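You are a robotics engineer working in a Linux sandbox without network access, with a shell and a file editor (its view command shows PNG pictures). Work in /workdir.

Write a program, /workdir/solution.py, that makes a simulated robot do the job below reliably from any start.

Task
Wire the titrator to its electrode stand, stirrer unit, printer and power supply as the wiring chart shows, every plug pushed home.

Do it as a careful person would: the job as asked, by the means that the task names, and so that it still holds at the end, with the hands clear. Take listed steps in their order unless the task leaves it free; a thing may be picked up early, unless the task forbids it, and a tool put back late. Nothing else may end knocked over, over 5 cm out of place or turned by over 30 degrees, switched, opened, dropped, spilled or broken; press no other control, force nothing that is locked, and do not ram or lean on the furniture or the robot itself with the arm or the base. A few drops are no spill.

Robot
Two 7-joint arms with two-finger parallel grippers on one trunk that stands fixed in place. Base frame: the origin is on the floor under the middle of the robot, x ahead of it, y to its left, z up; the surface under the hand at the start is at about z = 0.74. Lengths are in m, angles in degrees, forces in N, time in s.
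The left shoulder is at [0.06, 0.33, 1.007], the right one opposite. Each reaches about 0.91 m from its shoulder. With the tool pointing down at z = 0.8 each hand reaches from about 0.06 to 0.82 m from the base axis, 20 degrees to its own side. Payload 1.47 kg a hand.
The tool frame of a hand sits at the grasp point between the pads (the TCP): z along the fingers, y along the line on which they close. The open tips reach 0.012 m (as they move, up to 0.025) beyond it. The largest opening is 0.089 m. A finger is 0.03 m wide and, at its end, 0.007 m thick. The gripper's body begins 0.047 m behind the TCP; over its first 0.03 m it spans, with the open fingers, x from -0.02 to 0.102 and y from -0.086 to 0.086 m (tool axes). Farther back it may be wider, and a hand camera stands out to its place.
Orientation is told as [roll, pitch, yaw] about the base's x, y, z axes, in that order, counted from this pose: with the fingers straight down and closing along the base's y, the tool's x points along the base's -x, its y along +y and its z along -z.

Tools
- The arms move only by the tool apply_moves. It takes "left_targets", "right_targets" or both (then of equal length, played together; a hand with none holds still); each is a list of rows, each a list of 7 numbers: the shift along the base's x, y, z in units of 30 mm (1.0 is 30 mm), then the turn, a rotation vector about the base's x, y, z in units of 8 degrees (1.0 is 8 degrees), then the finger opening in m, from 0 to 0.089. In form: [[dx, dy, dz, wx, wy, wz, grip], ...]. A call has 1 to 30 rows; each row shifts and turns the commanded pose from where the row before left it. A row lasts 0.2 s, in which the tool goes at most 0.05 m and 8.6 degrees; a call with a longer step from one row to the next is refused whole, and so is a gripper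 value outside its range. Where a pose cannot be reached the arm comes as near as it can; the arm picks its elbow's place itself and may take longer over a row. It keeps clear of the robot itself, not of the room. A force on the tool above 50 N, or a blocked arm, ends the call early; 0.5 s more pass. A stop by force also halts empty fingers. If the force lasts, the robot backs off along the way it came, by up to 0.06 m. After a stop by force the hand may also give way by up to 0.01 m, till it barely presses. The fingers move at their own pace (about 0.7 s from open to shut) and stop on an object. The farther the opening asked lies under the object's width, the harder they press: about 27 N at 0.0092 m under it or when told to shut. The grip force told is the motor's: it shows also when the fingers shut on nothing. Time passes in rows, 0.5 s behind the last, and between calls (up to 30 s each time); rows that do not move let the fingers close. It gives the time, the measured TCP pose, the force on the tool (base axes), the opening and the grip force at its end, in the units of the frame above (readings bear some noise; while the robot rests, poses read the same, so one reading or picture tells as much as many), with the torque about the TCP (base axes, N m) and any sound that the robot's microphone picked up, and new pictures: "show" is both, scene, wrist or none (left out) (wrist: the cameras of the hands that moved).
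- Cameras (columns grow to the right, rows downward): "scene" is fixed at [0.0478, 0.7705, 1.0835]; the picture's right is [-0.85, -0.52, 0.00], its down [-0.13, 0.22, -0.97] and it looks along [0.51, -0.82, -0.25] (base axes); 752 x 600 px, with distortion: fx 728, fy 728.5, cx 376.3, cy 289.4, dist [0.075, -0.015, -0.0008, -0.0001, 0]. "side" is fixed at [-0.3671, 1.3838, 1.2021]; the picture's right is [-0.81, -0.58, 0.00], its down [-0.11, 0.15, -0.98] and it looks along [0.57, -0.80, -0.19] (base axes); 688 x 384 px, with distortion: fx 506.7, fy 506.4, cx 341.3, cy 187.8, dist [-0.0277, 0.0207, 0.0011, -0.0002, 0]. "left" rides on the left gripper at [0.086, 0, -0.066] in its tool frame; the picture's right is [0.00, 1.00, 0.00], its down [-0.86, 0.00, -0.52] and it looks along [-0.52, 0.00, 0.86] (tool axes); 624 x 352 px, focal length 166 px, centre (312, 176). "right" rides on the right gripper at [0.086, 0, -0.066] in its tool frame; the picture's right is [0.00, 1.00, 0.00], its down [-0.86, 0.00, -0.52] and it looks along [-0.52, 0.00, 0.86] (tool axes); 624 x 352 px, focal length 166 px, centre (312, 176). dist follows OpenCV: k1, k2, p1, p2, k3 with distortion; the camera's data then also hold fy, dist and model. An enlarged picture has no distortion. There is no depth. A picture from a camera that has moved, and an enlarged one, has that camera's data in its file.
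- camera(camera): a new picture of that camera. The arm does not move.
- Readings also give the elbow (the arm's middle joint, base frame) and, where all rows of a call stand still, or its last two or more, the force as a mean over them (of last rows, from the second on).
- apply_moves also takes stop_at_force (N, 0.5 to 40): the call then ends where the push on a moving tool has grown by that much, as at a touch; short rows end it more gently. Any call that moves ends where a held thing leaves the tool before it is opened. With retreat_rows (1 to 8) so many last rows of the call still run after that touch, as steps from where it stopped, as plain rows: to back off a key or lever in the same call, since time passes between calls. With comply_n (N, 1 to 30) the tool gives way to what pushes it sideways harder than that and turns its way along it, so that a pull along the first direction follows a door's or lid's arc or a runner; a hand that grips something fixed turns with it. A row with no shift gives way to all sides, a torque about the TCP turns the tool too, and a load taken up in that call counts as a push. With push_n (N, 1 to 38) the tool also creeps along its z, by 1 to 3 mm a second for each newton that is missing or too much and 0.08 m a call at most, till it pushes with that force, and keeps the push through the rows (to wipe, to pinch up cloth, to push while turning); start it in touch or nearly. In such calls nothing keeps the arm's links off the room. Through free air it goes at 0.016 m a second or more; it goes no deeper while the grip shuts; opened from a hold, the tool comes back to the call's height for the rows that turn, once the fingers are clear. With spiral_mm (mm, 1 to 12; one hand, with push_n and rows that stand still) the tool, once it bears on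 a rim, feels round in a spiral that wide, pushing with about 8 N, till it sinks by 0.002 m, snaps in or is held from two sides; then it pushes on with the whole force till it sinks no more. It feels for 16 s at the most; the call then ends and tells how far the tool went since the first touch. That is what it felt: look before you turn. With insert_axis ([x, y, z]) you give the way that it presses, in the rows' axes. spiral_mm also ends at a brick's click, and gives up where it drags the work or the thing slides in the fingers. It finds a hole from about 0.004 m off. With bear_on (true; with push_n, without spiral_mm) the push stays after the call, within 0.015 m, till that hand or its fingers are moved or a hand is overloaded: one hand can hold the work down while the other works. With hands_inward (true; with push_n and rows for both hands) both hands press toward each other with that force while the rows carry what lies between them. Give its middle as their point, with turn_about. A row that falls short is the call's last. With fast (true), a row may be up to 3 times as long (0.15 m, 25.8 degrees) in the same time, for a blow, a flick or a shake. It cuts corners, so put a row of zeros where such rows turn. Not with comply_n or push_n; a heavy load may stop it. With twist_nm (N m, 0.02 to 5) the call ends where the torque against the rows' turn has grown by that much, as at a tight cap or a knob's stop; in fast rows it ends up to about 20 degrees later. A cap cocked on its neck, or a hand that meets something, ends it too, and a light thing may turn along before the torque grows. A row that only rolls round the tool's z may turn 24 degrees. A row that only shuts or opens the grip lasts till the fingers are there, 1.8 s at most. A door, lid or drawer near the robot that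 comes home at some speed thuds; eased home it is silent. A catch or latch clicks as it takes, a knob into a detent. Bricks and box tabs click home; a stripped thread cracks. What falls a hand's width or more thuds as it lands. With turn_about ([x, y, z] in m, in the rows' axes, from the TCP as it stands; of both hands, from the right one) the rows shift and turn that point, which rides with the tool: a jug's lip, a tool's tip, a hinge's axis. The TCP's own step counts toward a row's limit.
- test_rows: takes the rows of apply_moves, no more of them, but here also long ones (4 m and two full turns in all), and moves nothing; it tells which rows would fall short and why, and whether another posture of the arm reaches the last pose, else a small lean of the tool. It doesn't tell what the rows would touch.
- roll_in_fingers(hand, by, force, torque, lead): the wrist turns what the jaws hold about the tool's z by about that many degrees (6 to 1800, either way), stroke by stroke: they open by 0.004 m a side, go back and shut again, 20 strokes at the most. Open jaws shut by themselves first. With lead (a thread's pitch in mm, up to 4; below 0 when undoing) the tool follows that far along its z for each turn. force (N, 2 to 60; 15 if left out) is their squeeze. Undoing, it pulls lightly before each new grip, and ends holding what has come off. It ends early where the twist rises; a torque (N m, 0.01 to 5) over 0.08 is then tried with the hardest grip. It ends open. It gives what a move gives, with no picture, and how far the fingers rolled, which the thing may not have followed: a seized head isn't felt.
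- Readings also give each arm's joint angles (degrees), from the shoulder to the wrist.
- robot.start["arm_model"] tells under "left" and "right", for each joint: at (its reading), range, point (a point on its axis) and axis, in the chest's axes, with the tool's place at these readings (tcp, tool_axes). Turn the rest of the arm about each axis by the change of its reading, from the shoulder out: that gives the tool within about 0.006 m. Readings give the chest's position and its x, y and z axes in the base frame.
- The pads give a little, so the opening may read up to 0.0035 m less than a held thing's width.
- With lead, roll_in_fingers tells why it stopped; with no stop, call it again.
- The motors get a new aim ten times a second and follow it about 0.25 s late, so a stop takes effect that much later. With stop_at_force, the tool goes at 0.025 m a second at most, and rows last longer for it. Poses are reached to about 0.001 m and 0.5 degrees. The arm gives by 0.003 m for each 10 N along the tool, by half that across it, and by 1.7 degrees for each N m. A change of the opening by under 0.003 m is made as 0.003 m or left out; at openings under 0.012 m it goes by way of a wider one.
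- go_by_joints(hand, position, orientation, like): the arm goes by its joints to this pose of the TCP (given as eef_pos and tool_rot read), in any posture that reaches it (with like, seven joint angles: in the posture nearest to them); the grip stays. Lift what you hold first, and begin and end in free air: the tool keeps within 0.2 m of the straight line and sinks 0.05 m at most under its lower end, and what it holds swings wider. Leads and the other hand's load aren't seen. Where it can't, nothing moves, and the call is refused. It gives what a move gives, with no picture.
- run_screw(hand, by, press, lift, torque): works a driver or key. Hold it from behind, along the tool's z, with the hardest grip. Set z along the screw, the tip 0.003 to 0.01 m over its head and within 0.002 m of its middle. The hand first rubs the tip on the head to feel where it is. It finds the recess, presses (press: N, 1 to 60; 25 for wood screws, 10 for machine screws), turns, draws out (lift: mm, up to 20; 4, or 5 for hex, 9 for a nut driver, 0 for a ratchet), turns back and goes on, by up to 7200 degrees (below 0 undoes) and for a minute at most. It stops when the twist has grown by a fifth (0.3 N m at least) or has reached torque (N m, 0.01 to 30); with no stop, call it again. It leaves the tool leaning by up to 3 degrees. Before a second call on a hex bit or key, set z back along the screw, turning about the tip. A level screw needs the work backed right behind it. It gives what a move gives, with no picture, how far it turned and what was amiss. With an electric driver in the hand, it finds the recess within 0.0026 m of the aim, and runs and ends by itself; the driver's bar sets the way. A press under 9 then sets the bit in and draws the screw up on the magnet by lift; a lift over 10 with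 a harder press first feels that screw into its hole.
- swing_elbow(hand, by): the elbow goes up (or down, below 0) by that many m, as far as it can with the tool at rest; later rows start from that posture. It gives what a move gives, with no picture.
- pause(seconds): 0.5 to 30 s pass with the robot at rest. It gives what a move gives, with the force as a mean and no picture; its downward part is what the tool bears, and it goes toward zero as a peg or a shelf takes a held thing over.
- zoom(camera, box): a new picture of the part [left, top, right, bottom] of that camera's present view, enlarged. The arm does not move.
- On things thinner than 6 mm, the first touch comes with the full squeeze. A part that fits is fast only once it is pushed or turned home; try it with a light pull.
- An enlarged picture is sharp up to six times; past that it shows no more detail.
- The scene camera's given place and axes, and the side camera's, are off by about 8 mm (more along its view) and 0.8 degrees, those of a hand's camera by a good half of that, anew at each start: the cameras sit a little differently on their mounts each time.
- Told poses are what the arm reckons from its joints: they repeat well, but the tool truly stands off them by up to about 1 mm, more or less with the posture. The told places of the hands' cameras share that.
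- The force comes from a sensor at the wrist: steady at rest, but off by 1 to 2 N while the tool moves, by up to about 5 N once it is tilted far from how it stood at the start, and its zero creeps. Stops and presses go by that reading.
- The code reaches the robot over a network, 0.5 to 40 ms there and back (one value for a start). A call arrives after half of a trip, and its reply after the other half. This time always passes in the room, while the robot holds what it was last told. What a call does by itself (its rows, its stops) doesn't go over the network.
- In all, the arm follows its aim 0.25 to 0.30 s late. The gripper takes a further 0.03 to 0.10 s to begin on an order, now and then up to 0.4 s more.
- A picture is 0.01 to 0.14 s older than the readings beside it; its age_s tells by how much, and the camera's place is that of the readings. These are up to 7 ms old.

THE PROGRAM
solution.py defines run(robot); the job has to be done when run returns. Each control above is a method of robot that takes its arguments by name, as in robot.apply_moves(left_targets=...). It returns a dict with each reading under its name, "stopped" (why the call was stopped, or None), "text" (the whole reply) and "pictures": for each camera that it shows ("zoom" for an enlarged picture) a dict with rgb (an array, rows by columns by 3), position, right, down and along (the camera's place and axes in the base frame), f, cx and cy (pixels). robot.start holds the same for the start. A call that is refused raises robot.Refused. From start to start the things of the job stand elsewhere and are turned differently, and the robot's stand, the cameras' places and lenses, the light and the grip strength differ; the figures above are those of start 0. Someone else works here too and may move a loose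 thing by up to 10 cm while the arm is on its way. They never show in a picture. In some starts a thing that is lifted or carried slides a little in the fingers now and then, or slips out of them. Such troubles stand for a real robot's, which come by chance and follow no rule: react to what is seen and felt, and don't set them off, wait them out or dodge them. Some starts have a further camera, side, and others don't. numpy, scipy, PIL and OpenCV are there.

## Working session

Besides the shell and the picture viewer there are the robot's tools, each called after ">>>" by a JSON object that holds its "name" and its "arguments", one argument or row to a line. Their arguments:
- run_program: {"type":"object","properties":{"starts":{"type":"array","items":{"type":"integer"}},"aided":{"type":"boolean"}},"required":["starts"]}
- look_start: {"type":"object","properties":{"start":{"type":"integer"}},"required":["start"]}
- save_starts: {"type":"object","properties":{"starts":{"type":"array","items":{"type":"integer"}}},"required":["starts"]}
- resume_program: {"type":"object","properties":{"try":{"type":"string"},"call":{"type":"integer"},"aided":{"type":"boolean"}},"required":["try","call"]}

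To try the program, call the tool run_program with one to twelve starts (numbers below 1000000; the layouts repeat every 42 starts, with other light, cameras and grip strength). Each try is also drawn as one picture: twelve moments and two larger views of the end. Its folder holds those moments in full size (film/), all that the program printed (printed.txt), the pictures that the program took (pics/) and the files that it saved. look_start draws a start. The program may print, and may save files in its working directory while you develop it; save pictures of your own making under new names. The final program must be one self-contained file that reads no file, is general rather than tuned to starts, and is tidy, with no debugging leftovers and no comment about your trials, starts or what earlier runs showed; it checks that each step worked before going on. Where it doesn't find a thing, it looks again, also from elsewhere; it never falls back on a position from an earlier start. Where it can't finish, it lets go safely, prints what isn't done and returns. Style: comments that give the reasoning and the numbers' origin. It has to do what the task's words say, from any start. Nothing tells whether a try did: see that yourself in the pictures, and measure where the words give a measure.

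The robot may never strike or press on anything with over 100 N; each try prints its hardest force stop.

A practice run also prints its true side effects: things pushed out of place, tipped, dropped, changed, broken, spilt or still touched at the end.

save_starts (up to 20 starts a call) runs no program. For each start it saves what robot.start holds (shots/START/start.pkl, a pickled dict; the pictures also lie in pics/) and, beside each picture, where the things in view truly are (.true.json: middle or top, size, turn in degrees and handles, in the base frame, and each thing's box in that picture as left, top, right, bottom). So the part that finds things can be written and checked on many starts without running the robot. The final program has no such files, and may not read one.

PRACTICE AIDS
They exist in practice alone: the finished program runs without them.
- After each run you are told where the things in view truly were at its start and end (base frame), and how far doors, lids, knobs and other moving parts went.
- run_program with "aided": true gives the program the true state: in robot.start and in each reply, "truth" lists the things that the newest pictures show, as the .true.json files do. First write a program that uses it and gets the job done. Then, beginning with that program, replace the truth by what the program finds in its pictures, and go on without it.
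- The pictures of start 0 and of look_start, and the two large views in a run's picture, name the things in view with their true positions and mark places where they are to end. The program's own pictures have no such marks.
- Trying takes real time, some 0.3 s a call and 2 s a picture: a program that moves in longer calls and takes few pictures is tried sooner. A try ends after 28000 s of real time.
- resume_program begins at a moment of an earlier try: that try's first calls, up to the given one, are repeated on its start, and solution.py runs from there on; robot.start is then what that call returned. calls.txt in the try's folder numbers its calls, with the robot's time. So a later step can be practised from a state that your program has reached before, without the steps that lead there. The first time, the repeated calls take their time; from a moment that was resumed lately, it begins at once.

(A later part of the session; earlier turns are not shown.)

```bash
cd /workdir && cat dev/p2_hand.py && sed -n 1,40p dev/p1_vision.py && grep -n "^def \|^class " dev/p1_vision.py
```

```text
# ---------------------------------------------------------------- the hands

WIDE = 0.089
AJAR = 0.03  # passes a plug with 7 mm to spare on each side
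NARROW = 0.023  # and with 3.5 mm: for tight places

# The wrist's last joint has its stop where the hand points along the forearm. From this
# posture, elbow out, the hand turns a good half turn outward but only 30 to 75 degrees
# inward; with every other joint mirrored it is the other way round.
POSTURE = np.array([40, -30, -40, 125, -20, 80, -120])
MIRRORED = np.array([-1, 1, -1, 1, -1, 1, -1])


class Trouble(Exception):
    """A step did not work."""


class Hand:
    """One arm with its gripper and camera."""

    def __init__(self, robot, side):
        self.robot, self.side = robot, side
        self.outward = 1 if side == "left" else -1
        self.reply = robot.start
        self.opening = self.width
        self.focal = robot.start["pictures"][side]["f"]
        self.mount = self.pose.inverse() @ camera_pose(robot.start["pictures"][side])
        self.calibrated = False
        self.parked = False
        self.turns_inward = None

    @property
    def pose(self):
        turn = Rotation.from_euler("xyz", self.reply[self.side + "_tool_rot"], degrees=True)
        return Pose(self.reply[self.side + "_eef_pos"], turn.as_matrix())

    @property
    def width(self):
        return self.reply[self.side + "_grip_width"]

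    @property
    def holding(self):
        """Whether the fingers are shut on a plug (13 mm at its thinnest), not on a cord or nothing."""
        return self.opening == 0 and self.width > 0.011

    @property
    def on_its_side(self):
        return self.width < (BODY[1] + BODY[2]) * MM

    @property
    def force(self):
        return np.array(self.reply[self.side + "_force"])

    def rows(self, targets, step, swing=8):
        """Rows along straight lines through the targets, `step` m or `swing` degrees at most each."""
        rows, here = [], self.pose
        for target in targets:
            shift = target.p - here.p
            turn = turn_between(here, target)
            count = int(max(length(shift) / step, length(turn) / swing)) + 1
            rows += [[*map(float, shift / count / 0.03), *map(float, turn / count / 8), self.opening]] * count
            here = target
        return rows

    def play(self, rows, **options):
        """Plays the rows; tells whether they ran to their end."""
        self.parked = False
        for first in range(0, len(rows), 30):
            self.reply = self.robot.apply_moves(**{self.side + "_targets": rows[first:first + 30]}, **options)
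            if self.reply["stopped"]:
                return False
        return True

    def still(self, count):
        return [[0.0] * 6 + [self.opening]] * count

    def move(self, *targets, step=0.04, **options):
        return self.play(self.rows(targets, step), **options)

    def reaches(self, *targets):
        rows = self.rows(targets, step=1, swing=60)
        return "would fall short" not in self.robot.test_rows(**{self.side + "_targets": rows})["text"]

    def nudge(self, shift, turn=(0, 0, 0), **options):
        """A slow step (m; rotation vector, degrees) from where the hand was last told to be."""
        count = int(length(shift) / MM - 0.01) + 1
        row = [*map(float, np.divide(shift, count * 0.03)), *map(float, np.divide(turn, count * 8)), self.opening]
        # The still rows at the end make the force reading a mean at rest.
        return self.play([row] * count + self.still(2), **options)

    def is_at(self, target, within):
        return length(self.pose.p - target.p) < within and length(turn_between(self.pose, target)) < 4

    def check_at(self, target):
        """Rows that fall short of their pose end without a stop, so arrival has to be checked."""
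        if not self.is_at(target, 0.008):
            raise Trouble(f"the {self.side} arm does not get where it has to")

    def heard(self, sound):
        return any(line.startswith("heard") and sound in line for line in self.reply["text"].split("\n"))

    def set_opening(self, opening):
        self.opening = opening
        self.play(self.still(1))

    def shut_on_plug(self):
        """Tells whether the fingers now hold a plug squarely, flat or on its side."""
        sizes = 2 * MM * BODY[1:]
        for size in sizes:
            # Lightly first: squeezed hard together with a cord (4 mm), a plug can shoot out of the fingers.
            self.set_opening(float(size) - MM)
            dbg("  light", self.width * 1e3, self.reply[self.side + "_gripper_force"])
            if self.width > size - 0.4 * MM:
                if self.width < size + 1.3 * MM:
                    self.set_opening(0)
                break
        return self.holding and min(abs(self.width - sizes)) < 0.8 * MM

    def look(self, point, zoom):
        """A picture, enlarged about the point."""
        seen = (self.pose @ self.mount).inverse()(point)
        half = np.round(PICTURE / zoom / 2)
        middle = np.round(np.clip(PICTURE / 2 + self.focal * seen[:2] / seen[2], half, PICTURE - half))
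        box = [int(value) for value in (*(middle - half), *(middle + half))]
        picture = self.robot.zoom(camera=self.side, box=box)["pictures"]["zoom"]
        return View(picture, self.pose, self.mount, self.width)

    def overlooking(self, point):
        """The pose that has the camera straight above a point, where nothing is displaced by its height."""
        return level([point[0] - self.mount.p[0], point[1], 1.0], 0)

    @property
    def berth(self):
        """A pose at the arm's own side, out of the other hand's way and view, well off the wrist's stop."""
        return level([0.33, 0.5 * self.outward, 1.08], 45 * self.outward if self.turns_inward is False else 0)

    def park(self):
        if not self.parked:
            here = self.pose
            # Back as well as up: a stretched arm cannot go straight up.
            self.move(Pose([here.p[0] - 0.04, here.p[1], max(here.p[2], 0.95)], here.R), self.berth)
            self.parked = True
            if not self.is_at(self.berth, 0.03):  # a joint came to its stop on the way
                self.wind(bool(self.turns_inward))

    def wind(self, inward):
        """Takes the posture from which the hand turns far inward, or outward; in use, the elbow sags from it."""
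        self.park()
        self.turns_inward = inward
        for _ in range(6):  # the arm's search for a way is a random one, and now and then finds none
            with suppress(self.robot.Refused):
                self.reply = self.robot.go_by_joints(
                    hand=self.side, position=self.berth.p.tolist(), orientation=[0, 0, float(self.berth.heading)],
                    like=(POSTURE * (MIRRORED if inward else 1)).tolist())
                break
        dbg(self.side, "wound", inward, np.round(self.reply[self.side + "_joint angles"]), self.reply["stopped"] or "")

    def calibrate(self):
        """Finds the camera's true pose from the fingers, open and ajar, before the bench."""
        fits = []
        for x, y in ((0.4, 0.2), (0.45, 0.1), (0.38, 0.35)):  # something dark behind a finger hides its outline
            self.move(level([x, y * self.outward, 0.88], 0))
            views = []
            for opening, zoom in ((WIDE, 2.5), (AJAR, 3)):
                self.set_opening(opening)
                views.append(self.look(self.pose([0, 0, -0.005]), zoom))
            fits.append(calibrate(views))
            if fits[-1][1] > 0.8:
                break
        dbg(self.side, "calibrated", *[round(fit[1], 2) for fit in fits], fmt(self.mount.inverse() @ max(fits, key=lambda fit: fit[1])[0]))
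        self.mount, self.calibrated = max(fits, key=lambda fit: fit[1])[0], True
"""Wire the titrator to its electrode stand, stirrer unit, printer and power supply.

Everything is found with the hands' cameras, by fitting the known shapes of the units'
faces and of the plugs to the pictures. Each round looks at the bench afresh and deals
with one plug: it is freed from other leads if need be, taken, lined up with its port
and pushed until it snaps in. At the end each port is looked at once more.
"""
import itertools
from collections import Counter, namedtuple
from contextlib import suppress
from functools import lru_cache

import cv2
import numpy as np
from scipy.ndimage import gaussian_filter1d
from scipy.spatial.transform import Rotation

MM = 0.001
UP = np.array([0.0, 0.0, 1.0])
BENCH = 0.74

# ---------------------------------------------------------------- the equipment
# Sizes are in mm, measured in enlarged pictures of the things themselves.

# The wiring chart: each lead's unit, and its port on the titrator.
CHART = {
    "red": ("electrode stand", "PH"),
    "yellow": ("stirrer unit", "STIRRER"),
    "blue": ("printer", "PRINTER"),
    "black": ("power supply", "POWER"),
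}

# A port has the colour of the plugs that fit it, and its name printed above it
# (letters so wide and high). A unit's name is printed below its ports.
Port = namedtuple("Port", "name fits letters")
Unit = namedtuple("Unit", "width height letters ports")
UNITS = {
    "electrode stand": Unit(90, 70, (67, 5), [Port("SIGNAL", "red", (28, 5.4))]),
    "stirrer unit": Unit(110, 78, (85, 8.3), [Port("CONTROL", "yellow", (30, 4.4))]),
    "titrator": Unit(240, 100, (82, 10.5), [
67:class Pose:
94:def heading_of(vector):
98:def rotation(vector):
102:def level(position, heading):
106:def turn_between(first, second):
111:def length(vectors):
122:def camera_pose(picture):
127:class View:
172:def finger_pads(opening):
177:def box_corners(xs, ys, zs):
181:def sample(image, pixels, outside=None):
188:def normals_of(tangents):
193:def find_edges(image, pixels, normals, reach, kind):
223:def match_edges(image, points, pixels, normals, reach, kind, least):
230:def joined(parts):
234:def fit_edges(project, match, spread, reaches, start=None):
263:def along_lines(lines):
270:def projected(view, pose, points, directions):
277:def finger_outline(opening):
296:def calibrate(views):
332:def port_offsets(name):
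338:def port_pose(name, face, index):
342:def label_frame(name):
351:def face_drawing(name):
387:def search_faces(view, names, around, depth, width, turn):
429:def overlap(sighting, name, pose):
434:def in_one_row(sightings):
446:def name_faces(sightings):
455:def rectangle(middle, half, low, high, spacing):
463:def hole_rim(colour, left, spacing):
473:def match_lines(view, image, blocked, pose, lines, reach, kind, least):
480:def at_port_height(pose):
485:def fit_face(view, name, guess):
508:def fit_port(view, colour, guess, plug):
534:def ring(x, radius):
539:def plug_parts(colour):
559:def paint(view, colour):
567:def colour_masks(view):
590:def disc(across):
594:def in_the_way(view, point):
606:def outline_of(view, pose, cloud, spacing):
621:def fit_plug(view, colour, place, spread, off_mm, start=None):
652:def fit_held(view, colour, hold, slack):
674:def fit_lying(view, colour, guess, off_mm):
680:def fit_seated(view, colour, seat):
691:def bench_map(view, image, corner, shape):
698:def match_plug(view, colour, masks, near):
724:def find_plugs(view, colour, masks, corner, shape, allowed):
741:def trace_cord(view, colour, masks, plug, steps):
772:def leads_along(view, colour, masks, cord):
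784:def crossings(first, second):
792:def passes_under(view, mask, cord, at):
806:def clutter_round(view, colour, masks, plug, cord):
```

```bash
cd /workdir && sed -n 530,818p dev/p1_vision.py
```

```text
# ---------------------------------------------------------------- the plugs
# A plug's pose lies in the middle of its body, with x toward the tip.

def ring(x, radius):
    angles = np.arange(24) * np.pi / 12
    return np.c_[np.full(24, x), radius * np.cos(angles), radius * np.sin(angles)] * MM


def plug_parts(colour):
    """Points whose convex hulls are a plug's body, sleeve and tip."""
    ball = np.vstack([ring(np.sin(a), np.cos(a)) for a in np.radians(np.arange(-90, 91, 30))])
    inner = BODY - BODY_ROUNDING
    body = BODY_ROUNDING * ball + np.where(ball < 0, -inner, inner) * MM
    body = np.vstack([body * signs for signs in ([1, 1, 1], [-1, -1, -1])])
    sleeve = np.vstack([ring(-BODY[0], SLEEVE[1]), ring(-BODY[0] - SLEEVE[0], SLEEVE[2])])
    tip = TIPS[colour]
    end = BODY[0] + tip.length
    if len(tip.section) == 2:
        metal = box_corners((BODY[0], end), tip.section[0] * np.array([-1, 1]), tip.section[1] * np.array([-1, 1]))
    else:
        radius = tip.section[0]
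        metal = np.vstack([ring(BODY[0], radius), ring(end, radius)])
    return body, sleeve, metal


PARTS = {colour: plug_parts(colour) for colour in CHART}


def paint(view, colour):
    """An image that is dark on a lead of that colour and about even on all that is grey."""
    r, g, b = np.moveaxis(view.rgb, 2, 0)
    if colour == "black":
        return view.rgb.max(2)
    return {"red": (g + b) / 2 - r, "yellow": b - (r + g) / 2, "blue": (r + g) / 2 - b}[colour]


def colour_masks(view):
    """For each lead's colour, how surely each pixel has it (0 to 1)."""
    rgb = cv2.GaussianBlur(view.rgb, (0, 0), 0.6)
    free = view.own_hand() == 0
    # Bench and housings are grey and fill most of any picture: they give the colour cast.
    grey = np.median(rgb[free][::7], 0) + 1
    r, g, b = np.moveaxis(rgb * grey.mean() / grey, 2, 0)
    bright = np.maximum(np.maximum(r, g), b)
    size = 2 * int(20 * min(view.pixels_per_mm(view.on_plane(PICTURE / 2, BENCH)), 6)) + 1  # wider than a plug
    around = cv2.morphologyEx(cv2.GaussianBlur(bright, (0, 0), 2), cv2.MORPH_CLOSE, np.ones((size, size)))

    def ramp(value, low, high):
        return np.clip((value - low) / (high - low), 0, 1)

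    masks = {"red": ramp((r - np.maximum(g, b)) / (bright + 10), 0.25, 0.4),
             "yellow": ramp((np.minimum(r, g) - b) / (bright + 10), 0.2, 0.35),
             "blue": ramp((b - np.maximum(r, g)) / (bright + 10), 0.12, 0.27)}
    # The black lead has 0.25 to 0.45 of the bench's brightness around it, deep shadow 0.5 and more.
    dark = ramp(bright / np.clip(around, 1, 1.1 * grey.mean()), 0.58, 0.46)
    masks["black"] = dark * (1 - ramp(cv2.dilate(sum(masks.values()), np.ones((3, 3))), 0, 0.5))
    return {colour: (mask * free).astype(np.float32) for colour, mask in masks.items()}


def disc(across):
    return cv2.getStructuringElement(cv2.MORPH_ELLIPSE, (int(across) | 1,) * 2)


def in_the_way(view, point):
    """The mask of the hand and the leads, before a face that lies about at that point."""
    masks, scale = colour_masks(view), view.pixels_per_mm(point)
    coloured = (masks["red"] + masks["yellow"] + masks["blue"] > 0.9).astype(np.uint8)
    # Print and holes are dark and tinted too, but the strokes are thinner than a cord and the holes under 20 mm long.
    black = cv2.morphologyEx((masks["black"] > 0.5).astype(np.uint8), cv2.MORPH_OPEN, disc(max(3 * scale, 3)))
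    leads = cv2.morphologyEx(coloured, cv2.MORPH_OPEN, disc(3)) | black
    _, labels, boxes, _ = cv2.connectedComponentsWithStats(leads)
    leads &= (boxes[:, 2:4].max(1) > 20 * scale)[labels]
    return cv2.dilate(leads, disc(5)) | view.own_hand()


def outline_of(view, pose, cloud, spacing):
    """Evenly spaced points on a convex part's outline: in the plug's frame, as pixels, their normals."""
    pixels = view.project(pose(cloud))
    order = cv2.convexHull(pixels.astype(np.float32), returnPoints=False)[:, 0]
    order = np.append(order, order[0])
    way = np.concatenate([[0], np.cumsum(length(np.diff(pixels[order], axis=0)))])
    at = np.linspace(0, way[-1], int(np.clip(way[-1] / spacing, 12, 200)), endpoint=False)

    def between(values, at):
        return np.stack([np.interp(at % way[-1], way, column) for column in values[order].T], 1)

    points = between(cloud, at)
    return points, view.project(pose(points)), normals_of(between(pixels, at + 1) - between(pixels, at - 1))


def fit_plug(view, colour, place, spread, off_mm, start=None):
    """Fits the pose place(x) of a plug to its outline; gives x and the fit's quality."""
    image = paint(view, colour)
    body, sleeve, metal = PARTS[colour]
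    # The pads mirror a plug, and are as dark as the black one: no outline shows against them.
    fingers = view.covered_by(*map(view.hand, finger_pads(view.opening)))
    if colour == "black":
        fingers |= view.own_hand()
    # The rounded edges mirror the bench, so the colour ends this many mm inside the outline.
    sheen = 0.3 if colour == "black" else 0.12
    scale = view.pixels_per_mm(place(np.zeros(len(spread))).p)

    def project(x, points):
        return view.project(place(x)(points))

    def match(x, reach):
        pose = place(x)
        from_behind = pose.inverse()(view.camera.p)[0] < BODY[0] * MM
        cord = np.vstack([ring(-BODY[0] - SLEEVE[0] + 0.5, SLEEVE[2] - 0.7), ring(-BODY[0] - SLEEVE[0] - 8, 4)])
        parts = []
        for cloud, others in ((body, [sleeve] if from_behind else [sleeve, metal]), (sleeve, [body, cord])):
            points, pixels, normals = outline_of(view, pose, cloud, 3)
            blocked = cv2.dilate(view.covered_by(*map(pose, others)), np.ones((5, 5))) | fingers
            free = sample(blocked.astype(np.float32), pixels[None], outside=1)[0] < 0.5
            edges = match_edges(image, points[free], pixels[free], normals[free], reach, "rise", 8)
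            parts.append(edges._replace(offsets=edges.offsets + sheen * scale))
        return joined(parts)

    return fit_edges(project, match, spread, np.geomspace(max(off_mm * scale, 2), 2, 5), start)


def fit_held(view, colour, hold, slack):
    """Refines a plug's pose in the hand; it may have slid by `slack` (m ahead, m up, degrees of pitch).

    Its apparent width is left free, as shade between the fingers narrows it.
    """
    roll = rotation([90 if view.opening < (BODY[1] + BODY[2]) * MM else 0, 0, 0])  # held on its side

    def place(x):
        return view.hand @ hold.moved(x[:3], x[3:6]) @ Pose(R=np.diag([1, 1 + x[6], 1]) @ roll)

    def fit(ahead, up, pitch, start=0.0):
        return fit_plug(view, colour, place, [ahead, 0.7 * MM, up, 0.3, pitch, 0.5, 0.05], 4, [start, *[0] * 6])

    x, quality = fit(*slack)
    if quality < 0.85:  # it may have slid farther than the edges were looked for
        other, better = max((fit(8 * MM, 1 * MM, 4, start) for start in (-0.012, -0.006, 0, 0.006, 0.012)),
                            key=lambda result: result[1])
        if better > quality + 0.15:
            x, quality = other, better
    return hold.moved(x[:3], x[3:6]), quality


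def fit_lying(view, colour, guess, off_mm):
    """Refines the pose of a plug that lies flat on the bench; gives it and the fit's quality."""
    x, quality = fit_plug(view, colour, lambda x: guess.moved(x[:3], [0, 0, x[3]]), [0.005, 0.005, 0.3 * MM, 8], off_mm)
    return level(guess([x[0], x[1], 0]), guess.heading + x[3]), quality


def fit_seated(view, colour, seat):
    """How far a plug stands out of its seat (m), and the fit's quality."""
    spread = [0.02, 0.7 * MM, 0.5 * MM, 1, 1, 1]
    fits = [fit_plug(view, colour, lambda x: seat.moved(x[:3], x[3:]), spread, 2.5, [-out, 0, 0, 0, 0, 0])
            for out in (0, 0.004, 0.008, 0.012)]
    x, quality = max(fits, key=lambda fit: fit[1])
    body = view.covered_by(seat.moved(x[:3], x[3:])(PARTS[colour][0])) > 0
    # The outline alone would also fit a plug of another colour. Half of a black one mirrors the light.
    return -x[0], quality * (colour_masks(view)[colour][body].sum() > 0.3 * body.sum())


def bench_map(view, image, corner, shape):
    """The image as seen from above, at the height of a lying plug's axis, a pixel a mm."""
    xs, ys = np.meshgrid(np.arange(shape[0]), np.arange(shape[1]), indexing="ij")
    points = np.stack([corner[0] + xs * MM, corner[1] + ys * MM, np.full(shape, BENCH + BODY[2] * MM)], -1)
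    return sample(image, view.project(points), outside=0)


def match_plug(view, colour, masks, near):
    """Tries all headings of a plug that lies within 10 mm of `near`; gives the best."""
    half, slack = 50, 10
    size = 2 * (half + slack) + 1
    own = bench_map(view, masks[colour], near[:2] - (half + slack) * MM, (size, size))
    other = bench_map(view, sum(m for c, m in masks.items() if c != colour and c != "black"),
                      near[:2] - (half + slack) * MM, (size, size))
    best = (-1, None)
    for heading in range(0, 360, 10):
        pose = level(near, heading)
        shapes = np.zeros((3, 2 * half + 1, 2 * half + 1), np.uint8)
        cord = np.vstack([ring(-BODY[0] - SLEEVE[0], 3), ring(-BODY[0] - SLEEVE[0] - 8, 6)])
        for shape, cloud in zip(shapes, (*PARTS[colour][:2], cord)):
            flat = (view.on_plane(view.project(pose(cloud)), near[2]) - near)[:, 1::-1] / MM + half
            cv2.fillConvexPoly(shape, cv2.convexHull((flat * 8).round().astype(np.int32)), 1, shift=3)
        body, sleeve = shapes[0], shapes[1] & ~shapes[0]
        rim = cv2.dilate(body | sleeve, disc(9)) & ~shapes.max(0)
        kernel = 0.75 * body / body.sum() + 0.25 * sleeve / max(sleeve.sum(), 1) - rim / rim.sum()
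        # Where another lead lies, the picture says nothing for or against.
        scores = cv2.matchTemplate(own + 0.5 * np.clip(other, 0, 1 - own), kernel.astype(np.float32), cv2.TM_CCORR)
        k = np.unravel_index(scores.argmax(), scores.shape)
        if scores[k] > best[0]:
            best = (float(scores[k]), level(near + np.array([k[0] - slack, k[1] - slack, 0]) * MM, heading))
    return best


def find_plugs(view, colour, masks, corner, shape, allowed):
    """The plugs of a colour that lie in a patch of the bench, as (score, pose), best first."""
    flat = bench_map(view, masks[colour], corner, shape)
    # A cord is 4 mm thick and a plug at least 13: only plugs have points 4.5 mm inside.
    depth = cv2.distanceTransform((flat > 0.5).astype(np.uint8), cv2.DIST_L2, 5)
    depth = cv2.GaussianBlur(np.where(depth > 25, 0, depth), (0, 0), 2)
    peaks = np.argwhere((depth == cv2.dilate(depth, np.ones((13, 13)))) & (depth > 3.5))
    peaks = sorted(peaks, key=lambda k: abs(depth[tuple(k)] - 8))
    places = [np.array([*(corner + k * MM), BENCH + BODY[2] * MM]) for k in peaks]
    tried = [match_plug(view, colour, masks, p) for p in [p for p in places if allowed(p)][:12]]
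    found = []
    for score, pose in sorted(tried, key=lambda t: -t[0]):
        if all(length(pose.p - other.p) > 0.015 for _, other in found):
            found.append((score, pose))
    return found


def trace_cord(view, colour, masks, plug, steps):
    """Follows a lying plug's cord in steps of CORD_STEP, under other leads too; gives its points.

    Several ways are followed at once, as it shows only later which is right at a crossing.
    """
    own, hiding = masks[colour], np.clip(sum(mask for other, mask in masks.items() if other != colour), 0, 1)
    if colour == "black":  # the shadow for 3 mm beside another cord is as dark
        own = own * (1 - 0.65 * cv2.dilate(hiding, disc(7 * view.pixels_per_mm(plug.p))))
    # A step on the cord's own colour gains, one on bare bench loses, one on another lead hardly loses.
    gain = np.maximum(own, 0.35 * hiding) - 0.4
    bends = np.arange(-40, 41, 4)
    ways, headings, totals = plug([[[-(BODY[0] + SLEEVE[0]) * MM, 0, 0]]]), np.array([plug.heading + 180]), np.zeros(1)
    best = (0, ways[0])
    for _ in range(steps):
        old = np.repeat(np.arange(len(ways)), len(bends))
        headings = (headings[:, None] + bends).ravel()
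        step = CORD_STEP * np.c_[np.cos(np.radians(headings)), np.sin(np.radians(headings)), 0 * headings]
        passed = ways[old, -1:] + step[:, None] * np.linspace(0.15, 1, 7)[:, None]
        # The cord is stiff: where it crosses itself it goes straight on.
        totals = ((totals[:, None] - 0.3 * (bends / 40) ** 2).ravel()
                  + sample(gain, view.project(passed), outside=-0.4).mean(1))
        # Of the ways that end alike, only the best goes on.
        ranked = np.argsort(-totals)
        ends = np.c_[passed[:, -1, :2] / 0.003, headings / 16].round()[ranked]
        kept = ranked[np.sort(np.unique(ends, axis=0, return_index=True)[1])[:60]]
        ways, headings, totals = np.hstack([ways[old], passed[:, -1:]])[kept], headings[kept], totals[kept]
        if totals[0] > best[0]:
            best = (totals[0], ways[0])
    return best[1]


def leads_along(view, colour, masks, cord):
    """For each point of a cord, the other leads that touch or cross it on the way to the next."""
    met = []
    for here, there in zip(cord, cord[1:]):
        across = np.cross(UP, there - here) * np.linspace(-0.3, 0.3, 7)[:, None]
        pixels = view.project(np.linspace(here, there, 10)[:, None] + across)
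        # A cord that crosses squarely covers 0.4 of such a step.
        met.append({other for other, mask in masks.items()
                    if other != colour and sample(mask, pixels, outside=0).mean() > 0.12})
    return met


def crossings(first, second):
    """Where two cords cross: for each place, after how many steps along either."""
    a, b = np.diff(first, axis=0)[:, None], np.diff(second, axis=0)
    gap = second[:-1] - first[:-1, None]
    s, t = (np.cross(gap, run)[..., 2] / (np.cross(a, b)[..., 2] + 1e-12) for run in (b, a))
    return [(i + s[i, j], j + t[i, j]) for i, j in np.argwhere((0 <= s) & (s < 1) & (0 <= t) & (t < 1))]


def passes_under(view, mask, cord, at):
    """Whether a cord's colour breaks off at a crossing, `at` steps along it."""
    points = np.stack([np.interp(at + np.arange(-1.2, 1.3, 0.1), range(len(cord)), c) for c in cord.T], 1)
    across = np.cross(UP, cord[int(at) + 1] - cord[int(at)]) * np.linspace(-0.7, 0.7, 29)[:, None]
    widths = sample(mask, view.project(points[:, None] + across), outside=0).mean(1)
    dbg("  crossing", at, widths.min() / (widths.max() + 1e-6))
    return widths.min() < 0.45 * widths.max()


# What else lies round a plug: a point on the bench for each square mm of it. Cords
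# can be pushed aside; what is `solid` (other plugs, loose or seated) cannot.
Clutter = namedtuple("Clutter", "all solid")


def clutter_round(view, colour, masks, plug, cord):
    """The clutter within 0.25 m of a plug that is seen from above, without the given part of its cord."""
    xs, ys = np.meshgrid(*[np.arange(-250, 251)] * 2, indexing="ij")
    points = plug(np.stack([xs, ys, np.ones(xs.shape)], -1) * MM)
    pixels = view.project(points)
    # The dark shadow within 3 mm of the plug and its cord doesn't count either.
    own = view.covered_by(*map(plug, PARTS[colour]))
    scale = view.pixels_per_mm(plug.p)
    cv2.polylines(own, [view.project(cord).round().astype(np.int32)], False, 1, int(4 * scale))
    own = cv2.dilate(own, disc(6 * scale))
    others = sum(mask * (1 - own) if other in (colour, "black") else mask for other, mask in masks.items())
    flat = (sample(others, pixels, outside=0) > 0.5).astype(np.uint8)
    return Clutter(*(points[cv2.morphologyEx(flat, cv2.MORPH_OPEN, disc(width)) > 0] for width in (3, 11)))
```

```bash
cd /workdir && ls; ls -d */038* 2>/dev/null | head -3; python3 dev/ev.py 038; cat dev/t74.py | head -50; nproc
```

```text
__pycache__
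build.sh
dev
mont.py
pics
runs
shots
show.py
solution.py
start0
tab.py
v
runs/038_start268
runs/038_start269
runs/038_start270
038_start268 connects 11 calls 432 real 1544 home 1 2 2 2 2 2 2 2 | 
    entries 189:12,0,23(10/86) 228:-12,0,30(3/111) 269:12,0,30(0/16)
038_start269 connects 10 calls 402 real 1523 home 1 2 1 2 1 3 2 2 | 
    entries 243:0,-32,30(0/173) 313:-36,0,30(0/149)
    [47] TROUBLE the blue plug has slid in the fingers
    [265] TROUBLE the yellow plug has slid in the fingers
038_start270 connects 9 calls 377 real 1462 home 2 2 2 2 2 1 0 1 | 
    entries 133:-48,0,30(4/68) 252:-12,0,30(0/13) 291:-24,0,30(0/87)
    [123] TROUBLE there is no room beside the red plug
038_start271 connects 11 calls 420 real 1584 home 2 2 3 2 2 3 2 2 | 
    entries 246:-12,0,23(1/113) 372:36,0,30(1/145)
    [122] TROUBLE the red plug is out of reach
    [299] TROUBLE there is no room beside the blue plug
    [362] TROUBLE there is no room beside the black plug
038_start272 connects 20 calls 703 real 2349 home 1 3 2 2 2 1 1 2 | 
    entries 236:0,32,30(0/243) 253:0,32,30(0/224) 284:0,32,30(0/209) 383:12,0,30(0/20) 589:24,0,30(1/235) 610:-36,0,30(0/273)
    [243] TROUBLE the fingers met something beside the red plug
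    [260] TROUBLE the fingers met something beside the red plug
    [274] TROUBLE the red plug lies badly
    [301] TROUBLE the red plug has slid in the fingers
    [430] TROUBLE the black plug lies badly
    [442] TROUBLE the black plug is not where it was seen
    [454] TROUBLE the black plug is not where it was seen
    [465] TROUBLE the black plug is not home
    [476] TROUBLE the black plug is not home
    [498] TROUBLE the black plug is not home
    [525] TROUBLE the black plug is not home
    [552] TROUBLE the black plug is not home
    [579] TROUBLE the black plug is not home
    [598] TROUBLE the black plug is not squarely in the fingers
    [620] TROUBLE the black plug is not squarely in the fingers
    [641] TROUBLE the black plug lies badly
038_start273 connects 8 calls 350 real 1370 home 2 1 1 1 1 2 2 2 | 
038_start274 connects 19 calls 632 real 2041 home 1 1 1 2 1 1 2 2 | 
    entries 33:24,0,30(0/92) 114:0,-32,23(0/319) 131:36,0,23(10/346) 171:24,0,30(0/112) 456:-12,0,30(0/57) 493:36,0,23(130/364)
    [121] TROUBLE the fingers met something beside the red plug
    [260] TROUBLE there is no room beside the yellow plug
    [286] TROUBLE there is no room beside the yellow plug
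    [312] TROUBLE there is no room beside the yellow plug
    [338] TROUBLE there is no room beside the yellow plug
    [364] TROUBLE there is no room beside the yellow plug
    [390] TROUBLE there is no room beside the yellow plug
    [446] TROUBLE the fingers met something beside the blue plug
    [498] TROUBLE the black plug has moved
    [510] TROUBLE the black plug is not where it was seen
    [521] TROUBLE the black plug is not home
    [533] TROUBLE the black plug is not where it was seen
    [544] TROUBLE the black plug is not home
    [571] TROUBLE the black plug is not home
038_start275 connects 9 calls 365 real 1419 home 1 2 1 2 2 2 2 2 | 
    [270] TROUBLE there is no room beside the blue plug
038_start276 connects 9 calls 364 real 1444 home 2 2 1 2 1 3 2 2 | 
    entries 167:-12,0,30(0/54)
    [120] TROUBLE the red plug is out of reach
038_start277 connects 60 calls 1753 real 4698 home 0 -19 1 2 2 3 2 1 | Not done: the black lead is not plugged into the power supply.
    entries 345:12,0,30(0/142) 473:-24,0,30(0/297) 490:-24,0,30(0/289) 806:24,0,30(2/265)
    [107] pushed False 38.29 slid 35.34
    [115] TROUBLE the black plug does not go home
    [127] TROUBLE the black plug is not where it was seen
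    [196] TROUBLE the red plug has slid in the fingers
    [260] TROUBLE there is no room beside the red plug
    [383] TROUBLE the black plug is not where it was seen
    [397] TROUBLE the black plug is not where it was seen
    [410] TROUBLE the black plug is not home
    [425] TROUBLE the black plug has moved
    [436] TROUBLE the black plug is not home
    [463] TROUBLE the black plug is not home
    [478] TROUBLE the black plug has moved
    [508] TROUBLE the black plug has slid in the fingers
    [537] TROUBLE the black plug has slid in the fingers
    [564] TROUBLE the black plug has slid in the fingers
    [591] TROUBLE the black plug has slid in the fingers
    [618] TROUBLE the black plug has slid in the fingers
    [645] TROUBLE the black plug has slid in the fingers
    [672] TROUBLE the black plug is not home
    [686] TROUBLE the black plug is not where it was seen
    [715] TROUBLE the black plug has slid in the fingers
    [742] TROUBLE the black plug has slid in the fingers
    [769] TROUBLE the black plug has slid in the fingers
    [796] TROUBLE the black plug has slid in the fingers
    [860] TROUBLE the black plug has slid in the fingers
    [887] TROUBLE the black plug has slid in the fingers
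    [914] TROUBLE the black plug has slid in the fingers
    [941] TROUBLE the black plug has slid in the fingers
    [968] TROUBLE the black plug has slid in the fingers
    [995] TROUBLE the black plug has slid in the fingers
    [1022] TROUBLE the black plug has slid in the fingers
    [1049] TROUBLE the black plug has slid in the fingers
    [1076] TROUBLE the black plug has slid in the fingers
    [1103] TROUBLE the black plug has slid in the fingers
    [1130] TROUBLE the black plug has slid in the fingers
    [1157] TROUBLE the black plug has slid in the fingers
    [1184] TROUBLE the black plug has slid in the fingers
    [1211] TROUBLE the black plug has slid in the fingers
    [1238] TROUBLE the black plug has slid in the fingers
    [1265] TROUBLE the black plug has slid in the fingers
    [1292] TROUBLE the black plug has slid in the fingers
    [1319] TROUBLE the black plug has slid in the fingers
    [1346] TROUBLE the black plug has slid in the fingers
    [1373] TROUBLE the black plug has slid in the fingers
    [1400] TROUBLE the black plug has slid in the fingers
    [1427] TROUBLE the black plug has slid in the fingers
    [1454] TROUBLE the black plug has slid in the fingers
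    [1481] TROUBLE the black plug has slid in the fingers
    [1508] TROUBLE the black plug has slid in the fingers
    [1535] TROUBLE the black plug has slid in the fingers
    [1562] TROUBLE the black plug has slid in the fingers
    [1589] TROUBLE the black plug has slid in the fingers
    [1616] TROUBLE the black plug has slid in the fingers
    [1643] TROUBLE the black plug has slid in the fingers
    [1670] TROUBLE the black plug has slid in the fingers
    [1697] TROUBLE the black plug has slid in the fingers
    [1724] TROUBLE the black plug has slid in the fingers
    [1751] TROUBLE the black plug has slid in the fingers
038_start278 connects 10 calls 441 real 1613 home 2 2 2 1 3 2 1 1 | 
    entries 109:12,0,30(3/307) 149:-24,0,30(0/149)
    [166] TROUBLE the red plug has slid in the fingers
    [300] pushed False 39.86 slid 62.01
    [308] TROUBLE the yellow plug does not go home
038_start279 connects 18 calls 619 real 2068 home 1 2 3 3 2 1 2 2 | 
    entries 111:-48,0,30(0/232) 245:12,0,30(0/106) 419:-12,0,30(0/280)
    [188] TROUBLE there is no room beside the red plug
    [214] TROUBLE there is no room beside the red plug
    [235] TROUBLE the red plug is out of reach
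    [409] TROUBLE the black plug lies badly
    [436] TROUBLE the black plug is tilted in the fingers
    [459] TROUBLE the black plug is out of reach
    [485] TROUBLE the black plug is tilted in the fingers
    [496] TROUBLE the black plug is not home
    [509] TROUBLE the black cord is not to be got at
    [520] TROUBLE the black plug is not home
    [532] TROUBLE the black plug is not where it was seen
    [559] TROUBLE the black plug is not home
# holds at line-up: estimate against truth, for slid plugs and misses
import sys,re; sys.path.insert(0,'dev')
from rp import *
rows=[]
for run in sorted(sum((glob.glob('runs/%s_start*'%r) for r in sys.argv[1:]),[])):
    T=open(run+'/dbg.txt').read().split('\n'); log=None
    for k,l in enumerate(T):
        if 'CONNECT' in l: sock=l.split()[2]
        if 'lineup' in l:
            m=re.match(r'\[(\d+)\] hold (\S+) \[(\S+) (\S+) (\S+)\|(\S+) (\S+) (\S+)\] (\S+)',T[k-1]); v=[float(x) for x in m.groups()]
            res=next((x for x in T[k:k+80] if 'pushed' in x or 'TROUBLE' in x),'')
            F=max([-float(re.findall(r'\[(\S+)',x)[2]) for x in T[k:k+T[k:].index(res)] if ' push ' in x] or [0])
            if log is None: log=pickle.load(open(run+'/calls.pkl','rb')); R=Rec.__new__(Rec); R.log=log
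            i=int(v[0]); h=log[i][1]['camera']; H=hp(R.st(i),h)
            c={'red':'red','yel':'yellow','blu':'blue','bla':'black'}[sock[:3]]
            P=[t for t in log[i][2].get('truth') or [] if t['name']==c+' plug']
            if not P: continue
            t=min(P,key=lambda t:length(np.array(t['centre'])-H.p)); e=H.inverse()(t['centre'])*1e3-v[2:5]
            rows.append((run[5:],i,sock,v,e,res.split(' ',1)[1][:30],F,t,l.split()[-1]))
print(rows[0][7])
for r in rows:
    v=r[3]
    if v[1]>16.15 or 'True' not in r[5] or r[6]>19 or v[2]<8.5: print(r[0],r[1],r[2],'w',v[1],'hold',v[2:8],'q',v[8],r[8],'err',r[4].round(1),'F %.0f'%r[6],r[5])
for c in ('red','yel','blu','bla'):
    E=np.array([r[4] for r in rows if r[2][:3]==c]); print(c,len(E),np.median(E,0),E.std(0))
2
```

```bash
cd /workdir && awk -F'[][]' '$2>=240 && $2<=400' runs/038_start274/dbg.txt | grep -v "plugs \|wound True\|wound False\|plan" | cut -c1-220 | head -70; echo; awk -F'[][]' '$2>=480 && $2<=632' runs/038_start274/dbg.txt | grep -v "wound True\|wound False\|push \|plugs red\|plugs yel\|plugs blue" | cut -c1-220 | head -70
```

```text
[244] above 0.89 [0.2 -0.7 0.0|0.0 0.0 -2.9] 1.00
[244] entry None None direct 0 solid 0
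[250] DRAW left yel>sti [454.6 206.7 746.5|0.0 0.0 70.0] wound 0 at 2 cost 8 [435.6 166.4 765.0|0.0 0.0 42.0] to [375.12 126.41 746.5]
[254] down [-0.2 -0.1 0.4|-0.1 -0.0 0.0] True
[255] pinched 3.30
[256] drawn [374.9 126.7 769.1|-0.1 -0.0 42.0] 3.30 
[260] TROUBLE there is no room beside the yellow plug
[264] CONNECT yel>sti [454.6 203.7 746.5|0.0 0.0 60.0] failures 1 wound 0 goal None
[270] above 0.92 [0.0 -1.0 0.0|0.0 0.0 -0.8] 1.00
[270] entry None None direct 0 solid 0
[276] DRAW left yel>sti [454.6 203.7 746.5|0.0 0.0 60.0] wound 0 at 3 cost 12 [422.5 160.2 765.0|0.0 0.0 26.0] to [365.12 120.21 746.5]
[280] down [-0.3 -0.2 0.3|0.1 0.0 0.1] True
[281] pinched 3.60
[282] drawn [364.9 120.4 769.4|-0.1 -0.1 26.0] 3.60 
[286] TROUBLE there is no room beside the yellow plug
[290] CONNECT yel>sti [453.1 192.4 746.5|0.0 0.0 60.0] failures 2 wound 0 goal None
[296] above 0.86 [0.2 -1.4 0.0|0.0 0.0 -3.1] 1.00
[296] entry None None direct 0 solid 0
[302] DRAW left yel>sti [453.1 192.4 746.5|0.0 0.0 60.0] wound 0 at 6 cost 24 [389.5 145.8 765.0|0.0 0.0 2.0] to [335.12 95.81 746.5]
[306] down [-0.3 -1.1 0.4|-0.3 0.1 0.2] True
[307] pinched 3.30
[308] drawn [335.2 96.2 769.1|0.0 0.0 1.9] 3.30 
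[312] TROUBLE there is no room beside the yellow plug
[316] CONNECT yel>sti [454.5 168.6 746.5|0.0 0.0 40.0] failures 3 wound 0 goal None
[322] above 0.93 [0.3 -0.2 0.0|0.0 0.0 -0.6] 1.00
[322] entry None None direct 0 solid 0
[328] DRAW left yel>sti [454.5 168.6 746.5|0.0 0.0 40.0] wound 0 at 2 cost 68 [418.4 142.0 765.0|0.0 0.0 24.0] to [355.12 111.96 746.5]
[332] down [0.0 -0.6 0.4|-0.1 -0.3 0.3] True
[333] pinched 3.30
[334] drawn [354.6 112.4 768.5|-0.4 0.0 23.7] 3.30 
[338] TROUBLE there is no room beside the yellow plug
[342] CONNECT yel>sti [451.3 182.5 746.5|0.0 0.0 50.0] failures 4 wound 0 goal None
[348] above 0.93 [1.3 0.3 0.0|0.0 0.0 2.1] 1.00
[348] entry None None direct 0 solid 0
[354] DRAW left yel>sti [451.3 182.5 746.5|0.0 0.0 50.0] wound 0 at 3 cost 72 [413.8 143.1 765.0|0.0 0.0 26.0] to [355.12 103.12 746.5]
[358] down [-0.4 -0.2 0.4|0.1 -0.1 0.0] True
[359] pinched 3.60
[360] drawn [355.5 103.2 768.7|0.1 -0.1 25.9] 3.60 
[364] TROUBLE there is no room beside the yellow plug
[368] CONNECT yel>sti [456.3 177.4 746.5|0.0 0.0 50.0] failures 5 wound 0 goal None
[374] above 0.91 [-0.0 -0.1 0.0|0.0 0.0 2.1] 1.00
[374] entry None None direct 0 solid 0
[380] DRAW left yel>sti [456.3 177.4 746.5|0.0 0.0 50.0] wound 0 at 6 cost 84 [389.0 136.9 765.0|0.0 0.0 2.0] to [325.12 96.89 746.5]
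[384] down [0.0 -0.3 0.6|-0.1 -0.0 0.0] True
[385] pinched 3.60
[386] drawn [325.6 97.3 768.1|-0.1 -0.1 2.0] 3.60 
[390] TROUBLE there is no room beside the yellow plug
[394] CONNECT yel>sti [440.7 166.6 746.5|0.0 0.0 40.0] failures 6 wound 0 goal None
[400] above 0.94 [1.0 0.1 0.0|0.0 0.0 -0.2] 1.00
[400] entry [0. 0. 30.] 0 direct 0 solid 0

[480] eased [10.03 -0.47 -0.65] [-0.71 0.02 -0.4]
[480] pushed True 8.17 slid 0.53
[487] plugs black 0.48 [430.4 -72.9 746.5|0.0 0.0 90.0] 46 0.48 [432.0 -63.2 746.5|0.0 0.0 90.0] 46 0.46 [432.0 -63.2 746.5|0.0 0.0 90.0] 14
[487] plan 0.00 bla>tit
[487] CONNECT bla>tit [430.4 -72.9 746.5|0.0 0.0 90.0] failures 0 wound 0 goal None
[493] above 0.54 [15.6 -2.2 0.0|0.0 0.0 14.5] 0.31
[493] entry [36. 0. 23.] 130 direct 364 solid 0
[496] hover [-4.4 1.8 0.0|0.0 0.0 18.9] 0.13
[498] TROUBLE the black plug has moved
[502] plugs black 0.50 [427.8 -76.7 746.5|0.0 0.0 100.0] 46
[502] plan 0.00 bla>tit
[502] CONNECT bla>tit [427.8 -76.7 746.5|0.0 0.0 100.0] failures 1 wound 0 goal None
[508] above 0.55 [17.5 -8.5 0.0|0.0 0.0 6.0] 0.28
[510] TROUBLE the black plug is not where it was seen
[514] plugs black
[514] plan 0.00
[517] face titrator 0.70 fit [-2.0 -0.1 2.7|0.0 0.1 -0.0] 1.00
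[517] inspect bla>tit 4.19 0.00
[519] face titrator 0.69 fit [0.1 -2.3 -0.1|-0.0 -0.0 -0.1] 0.99
[519] inspect bla>tit 4.64 0.00
[521] face titrator 0.74 fit [-0.2 3.1 -0.2|0.0 0.0 0.2] 1.00
[521] inspect bla>tit 4.23 0.00
[521] TROUBLE the black plug is not home
[525] plugs black 0.46 [339.6 590.8 746.5|0.0 0.0 10.0] 3
[525] plan 0.00 bla>tit
[525] CONNECT bla>tit [339.6 590.8 746.5|0.0 0.0 10.0] failures 3 wound 0 goal None
[531] above 0.58 [8.7 7.1 0.0|0.0 0.0 -16.4] 0.30
[533] TROUBLE the black plug is not where it was seen
[537] plugs black
[537] plan 0.00
[540] face titrator 0.72 fit [0.1 -0.8 -0.0|-0.0 -0.0 -0.0] 1.00
[540] inspect bla>tit 4.62 0.00
[542] face titrator 0.70 fit [-0.2 -2.1 0.2|0.0 0.0 -0.1] 0.98
[542] inspect bla>tit 4.48 0.00
[544] face titrator 0.72 fit [0.1 2.6 0.1|0.0 0.1 0.1] 1.00
[544] inspect bla>tit 4.24 0.00
[544] TROUBLE the black plug is not home
[548] plugs black
[548] plan 0.00
[551] face titrator 0.72 fit [-0.0 -0.7 -0.3|-0.0 -0.1 -0.0] 1.00
[551] inspect bla>tit 4.40 0.00
[553] face titrator 0.70 fit [-0.2 -2.2 0.3|-0.0 0.0 -0.1] 1.00
[553] inspect bla>tit 4.59 0.00
[555] face titrator 0.73 fit [0.5 2.8 -0.1|0.0 -0.0 0.1] 1.00
[555] inspect bla>tit 4.51 0.00
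[557] RETRIEVE bla>tit 44 [0.42 -0.07 0.75]
[561] DRAW right bla>tit [408.7 -44.1 746.5|0.0 0.0 120.3] wound 0 at 9 cost 36 [404.9 -139.1 765.0|0.0 0.0 18.3] to [373.21 -219.12 746.5]
[565] down [0.4 -0.3 0.6|0.3 -0.2 -0.0] True
[566] pinched 3.60
[567] drawn [373.5 -219.3 769.1|-0.2 -0.0 18.3] 3.30 
[571] TROUBLE the black plug is not home
[575] plugs black 0.81 [422.0 -166.8 746.5|0.0 0.0 70.0] 46 0.58 [425.3 -161.7 746.5|0.0 0.0 70.0] 3
[575] plan 0.00 bla>tit
[575] CONNECT bla>tit [422.0 -166.8 746.5|0.0 0.0 70.0] failures 6 wound 0 goal None
[583] above 0.66 [3.7 -4.6 0.0|0.0 0.0 3.1] 0.54
[583] entry [0. 0. 30.] 0 direct 0 solid 0
[586] hover [1.6 5.3 0.0|0.0 0.0 -5.7] 0.90
[588] down [-0.7 0.5 0.4|-0.0 0.1 0.2] False
[589] light 15.80 2.20
[590] width 15.80 [11.8 -0.0 -21.1|0.0 0.0 0.0]
[593] hold 15.80 [9.8 0.0 -20.9|0.0 -0.7 0.1] 0.77
[595] face titrator 0.76 fit [0.1 -3.2 0.4|0.1 -0.2 0.3] 1.00
[598] hold 15.80 [10.1 -0.2 -20.6|-0.0 -4.8 0.1] 0.86
[598] lineup face [0.1 1.7 -2.8|0.0 0.0 0.0] 1.00
[600] touch [1.95 -0.28 0.83] [-0.2 0.11 0.4]
[609] eased [11.19 -0.24 0.52] [-3.37 0.74 1.2]
[609] pushed True 17.37 slid 0.69
[614] face titrator 0.71 fit [-0.5 4.9 2.2|-0.0 -0.1 -0.4] 1.00
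[614] inspect yel>tit -1.03 1.00
[616] face titrator 0.68 fit [0.7 2.7 -0.0|-0.0 0.1 -0.1] 1.00
```

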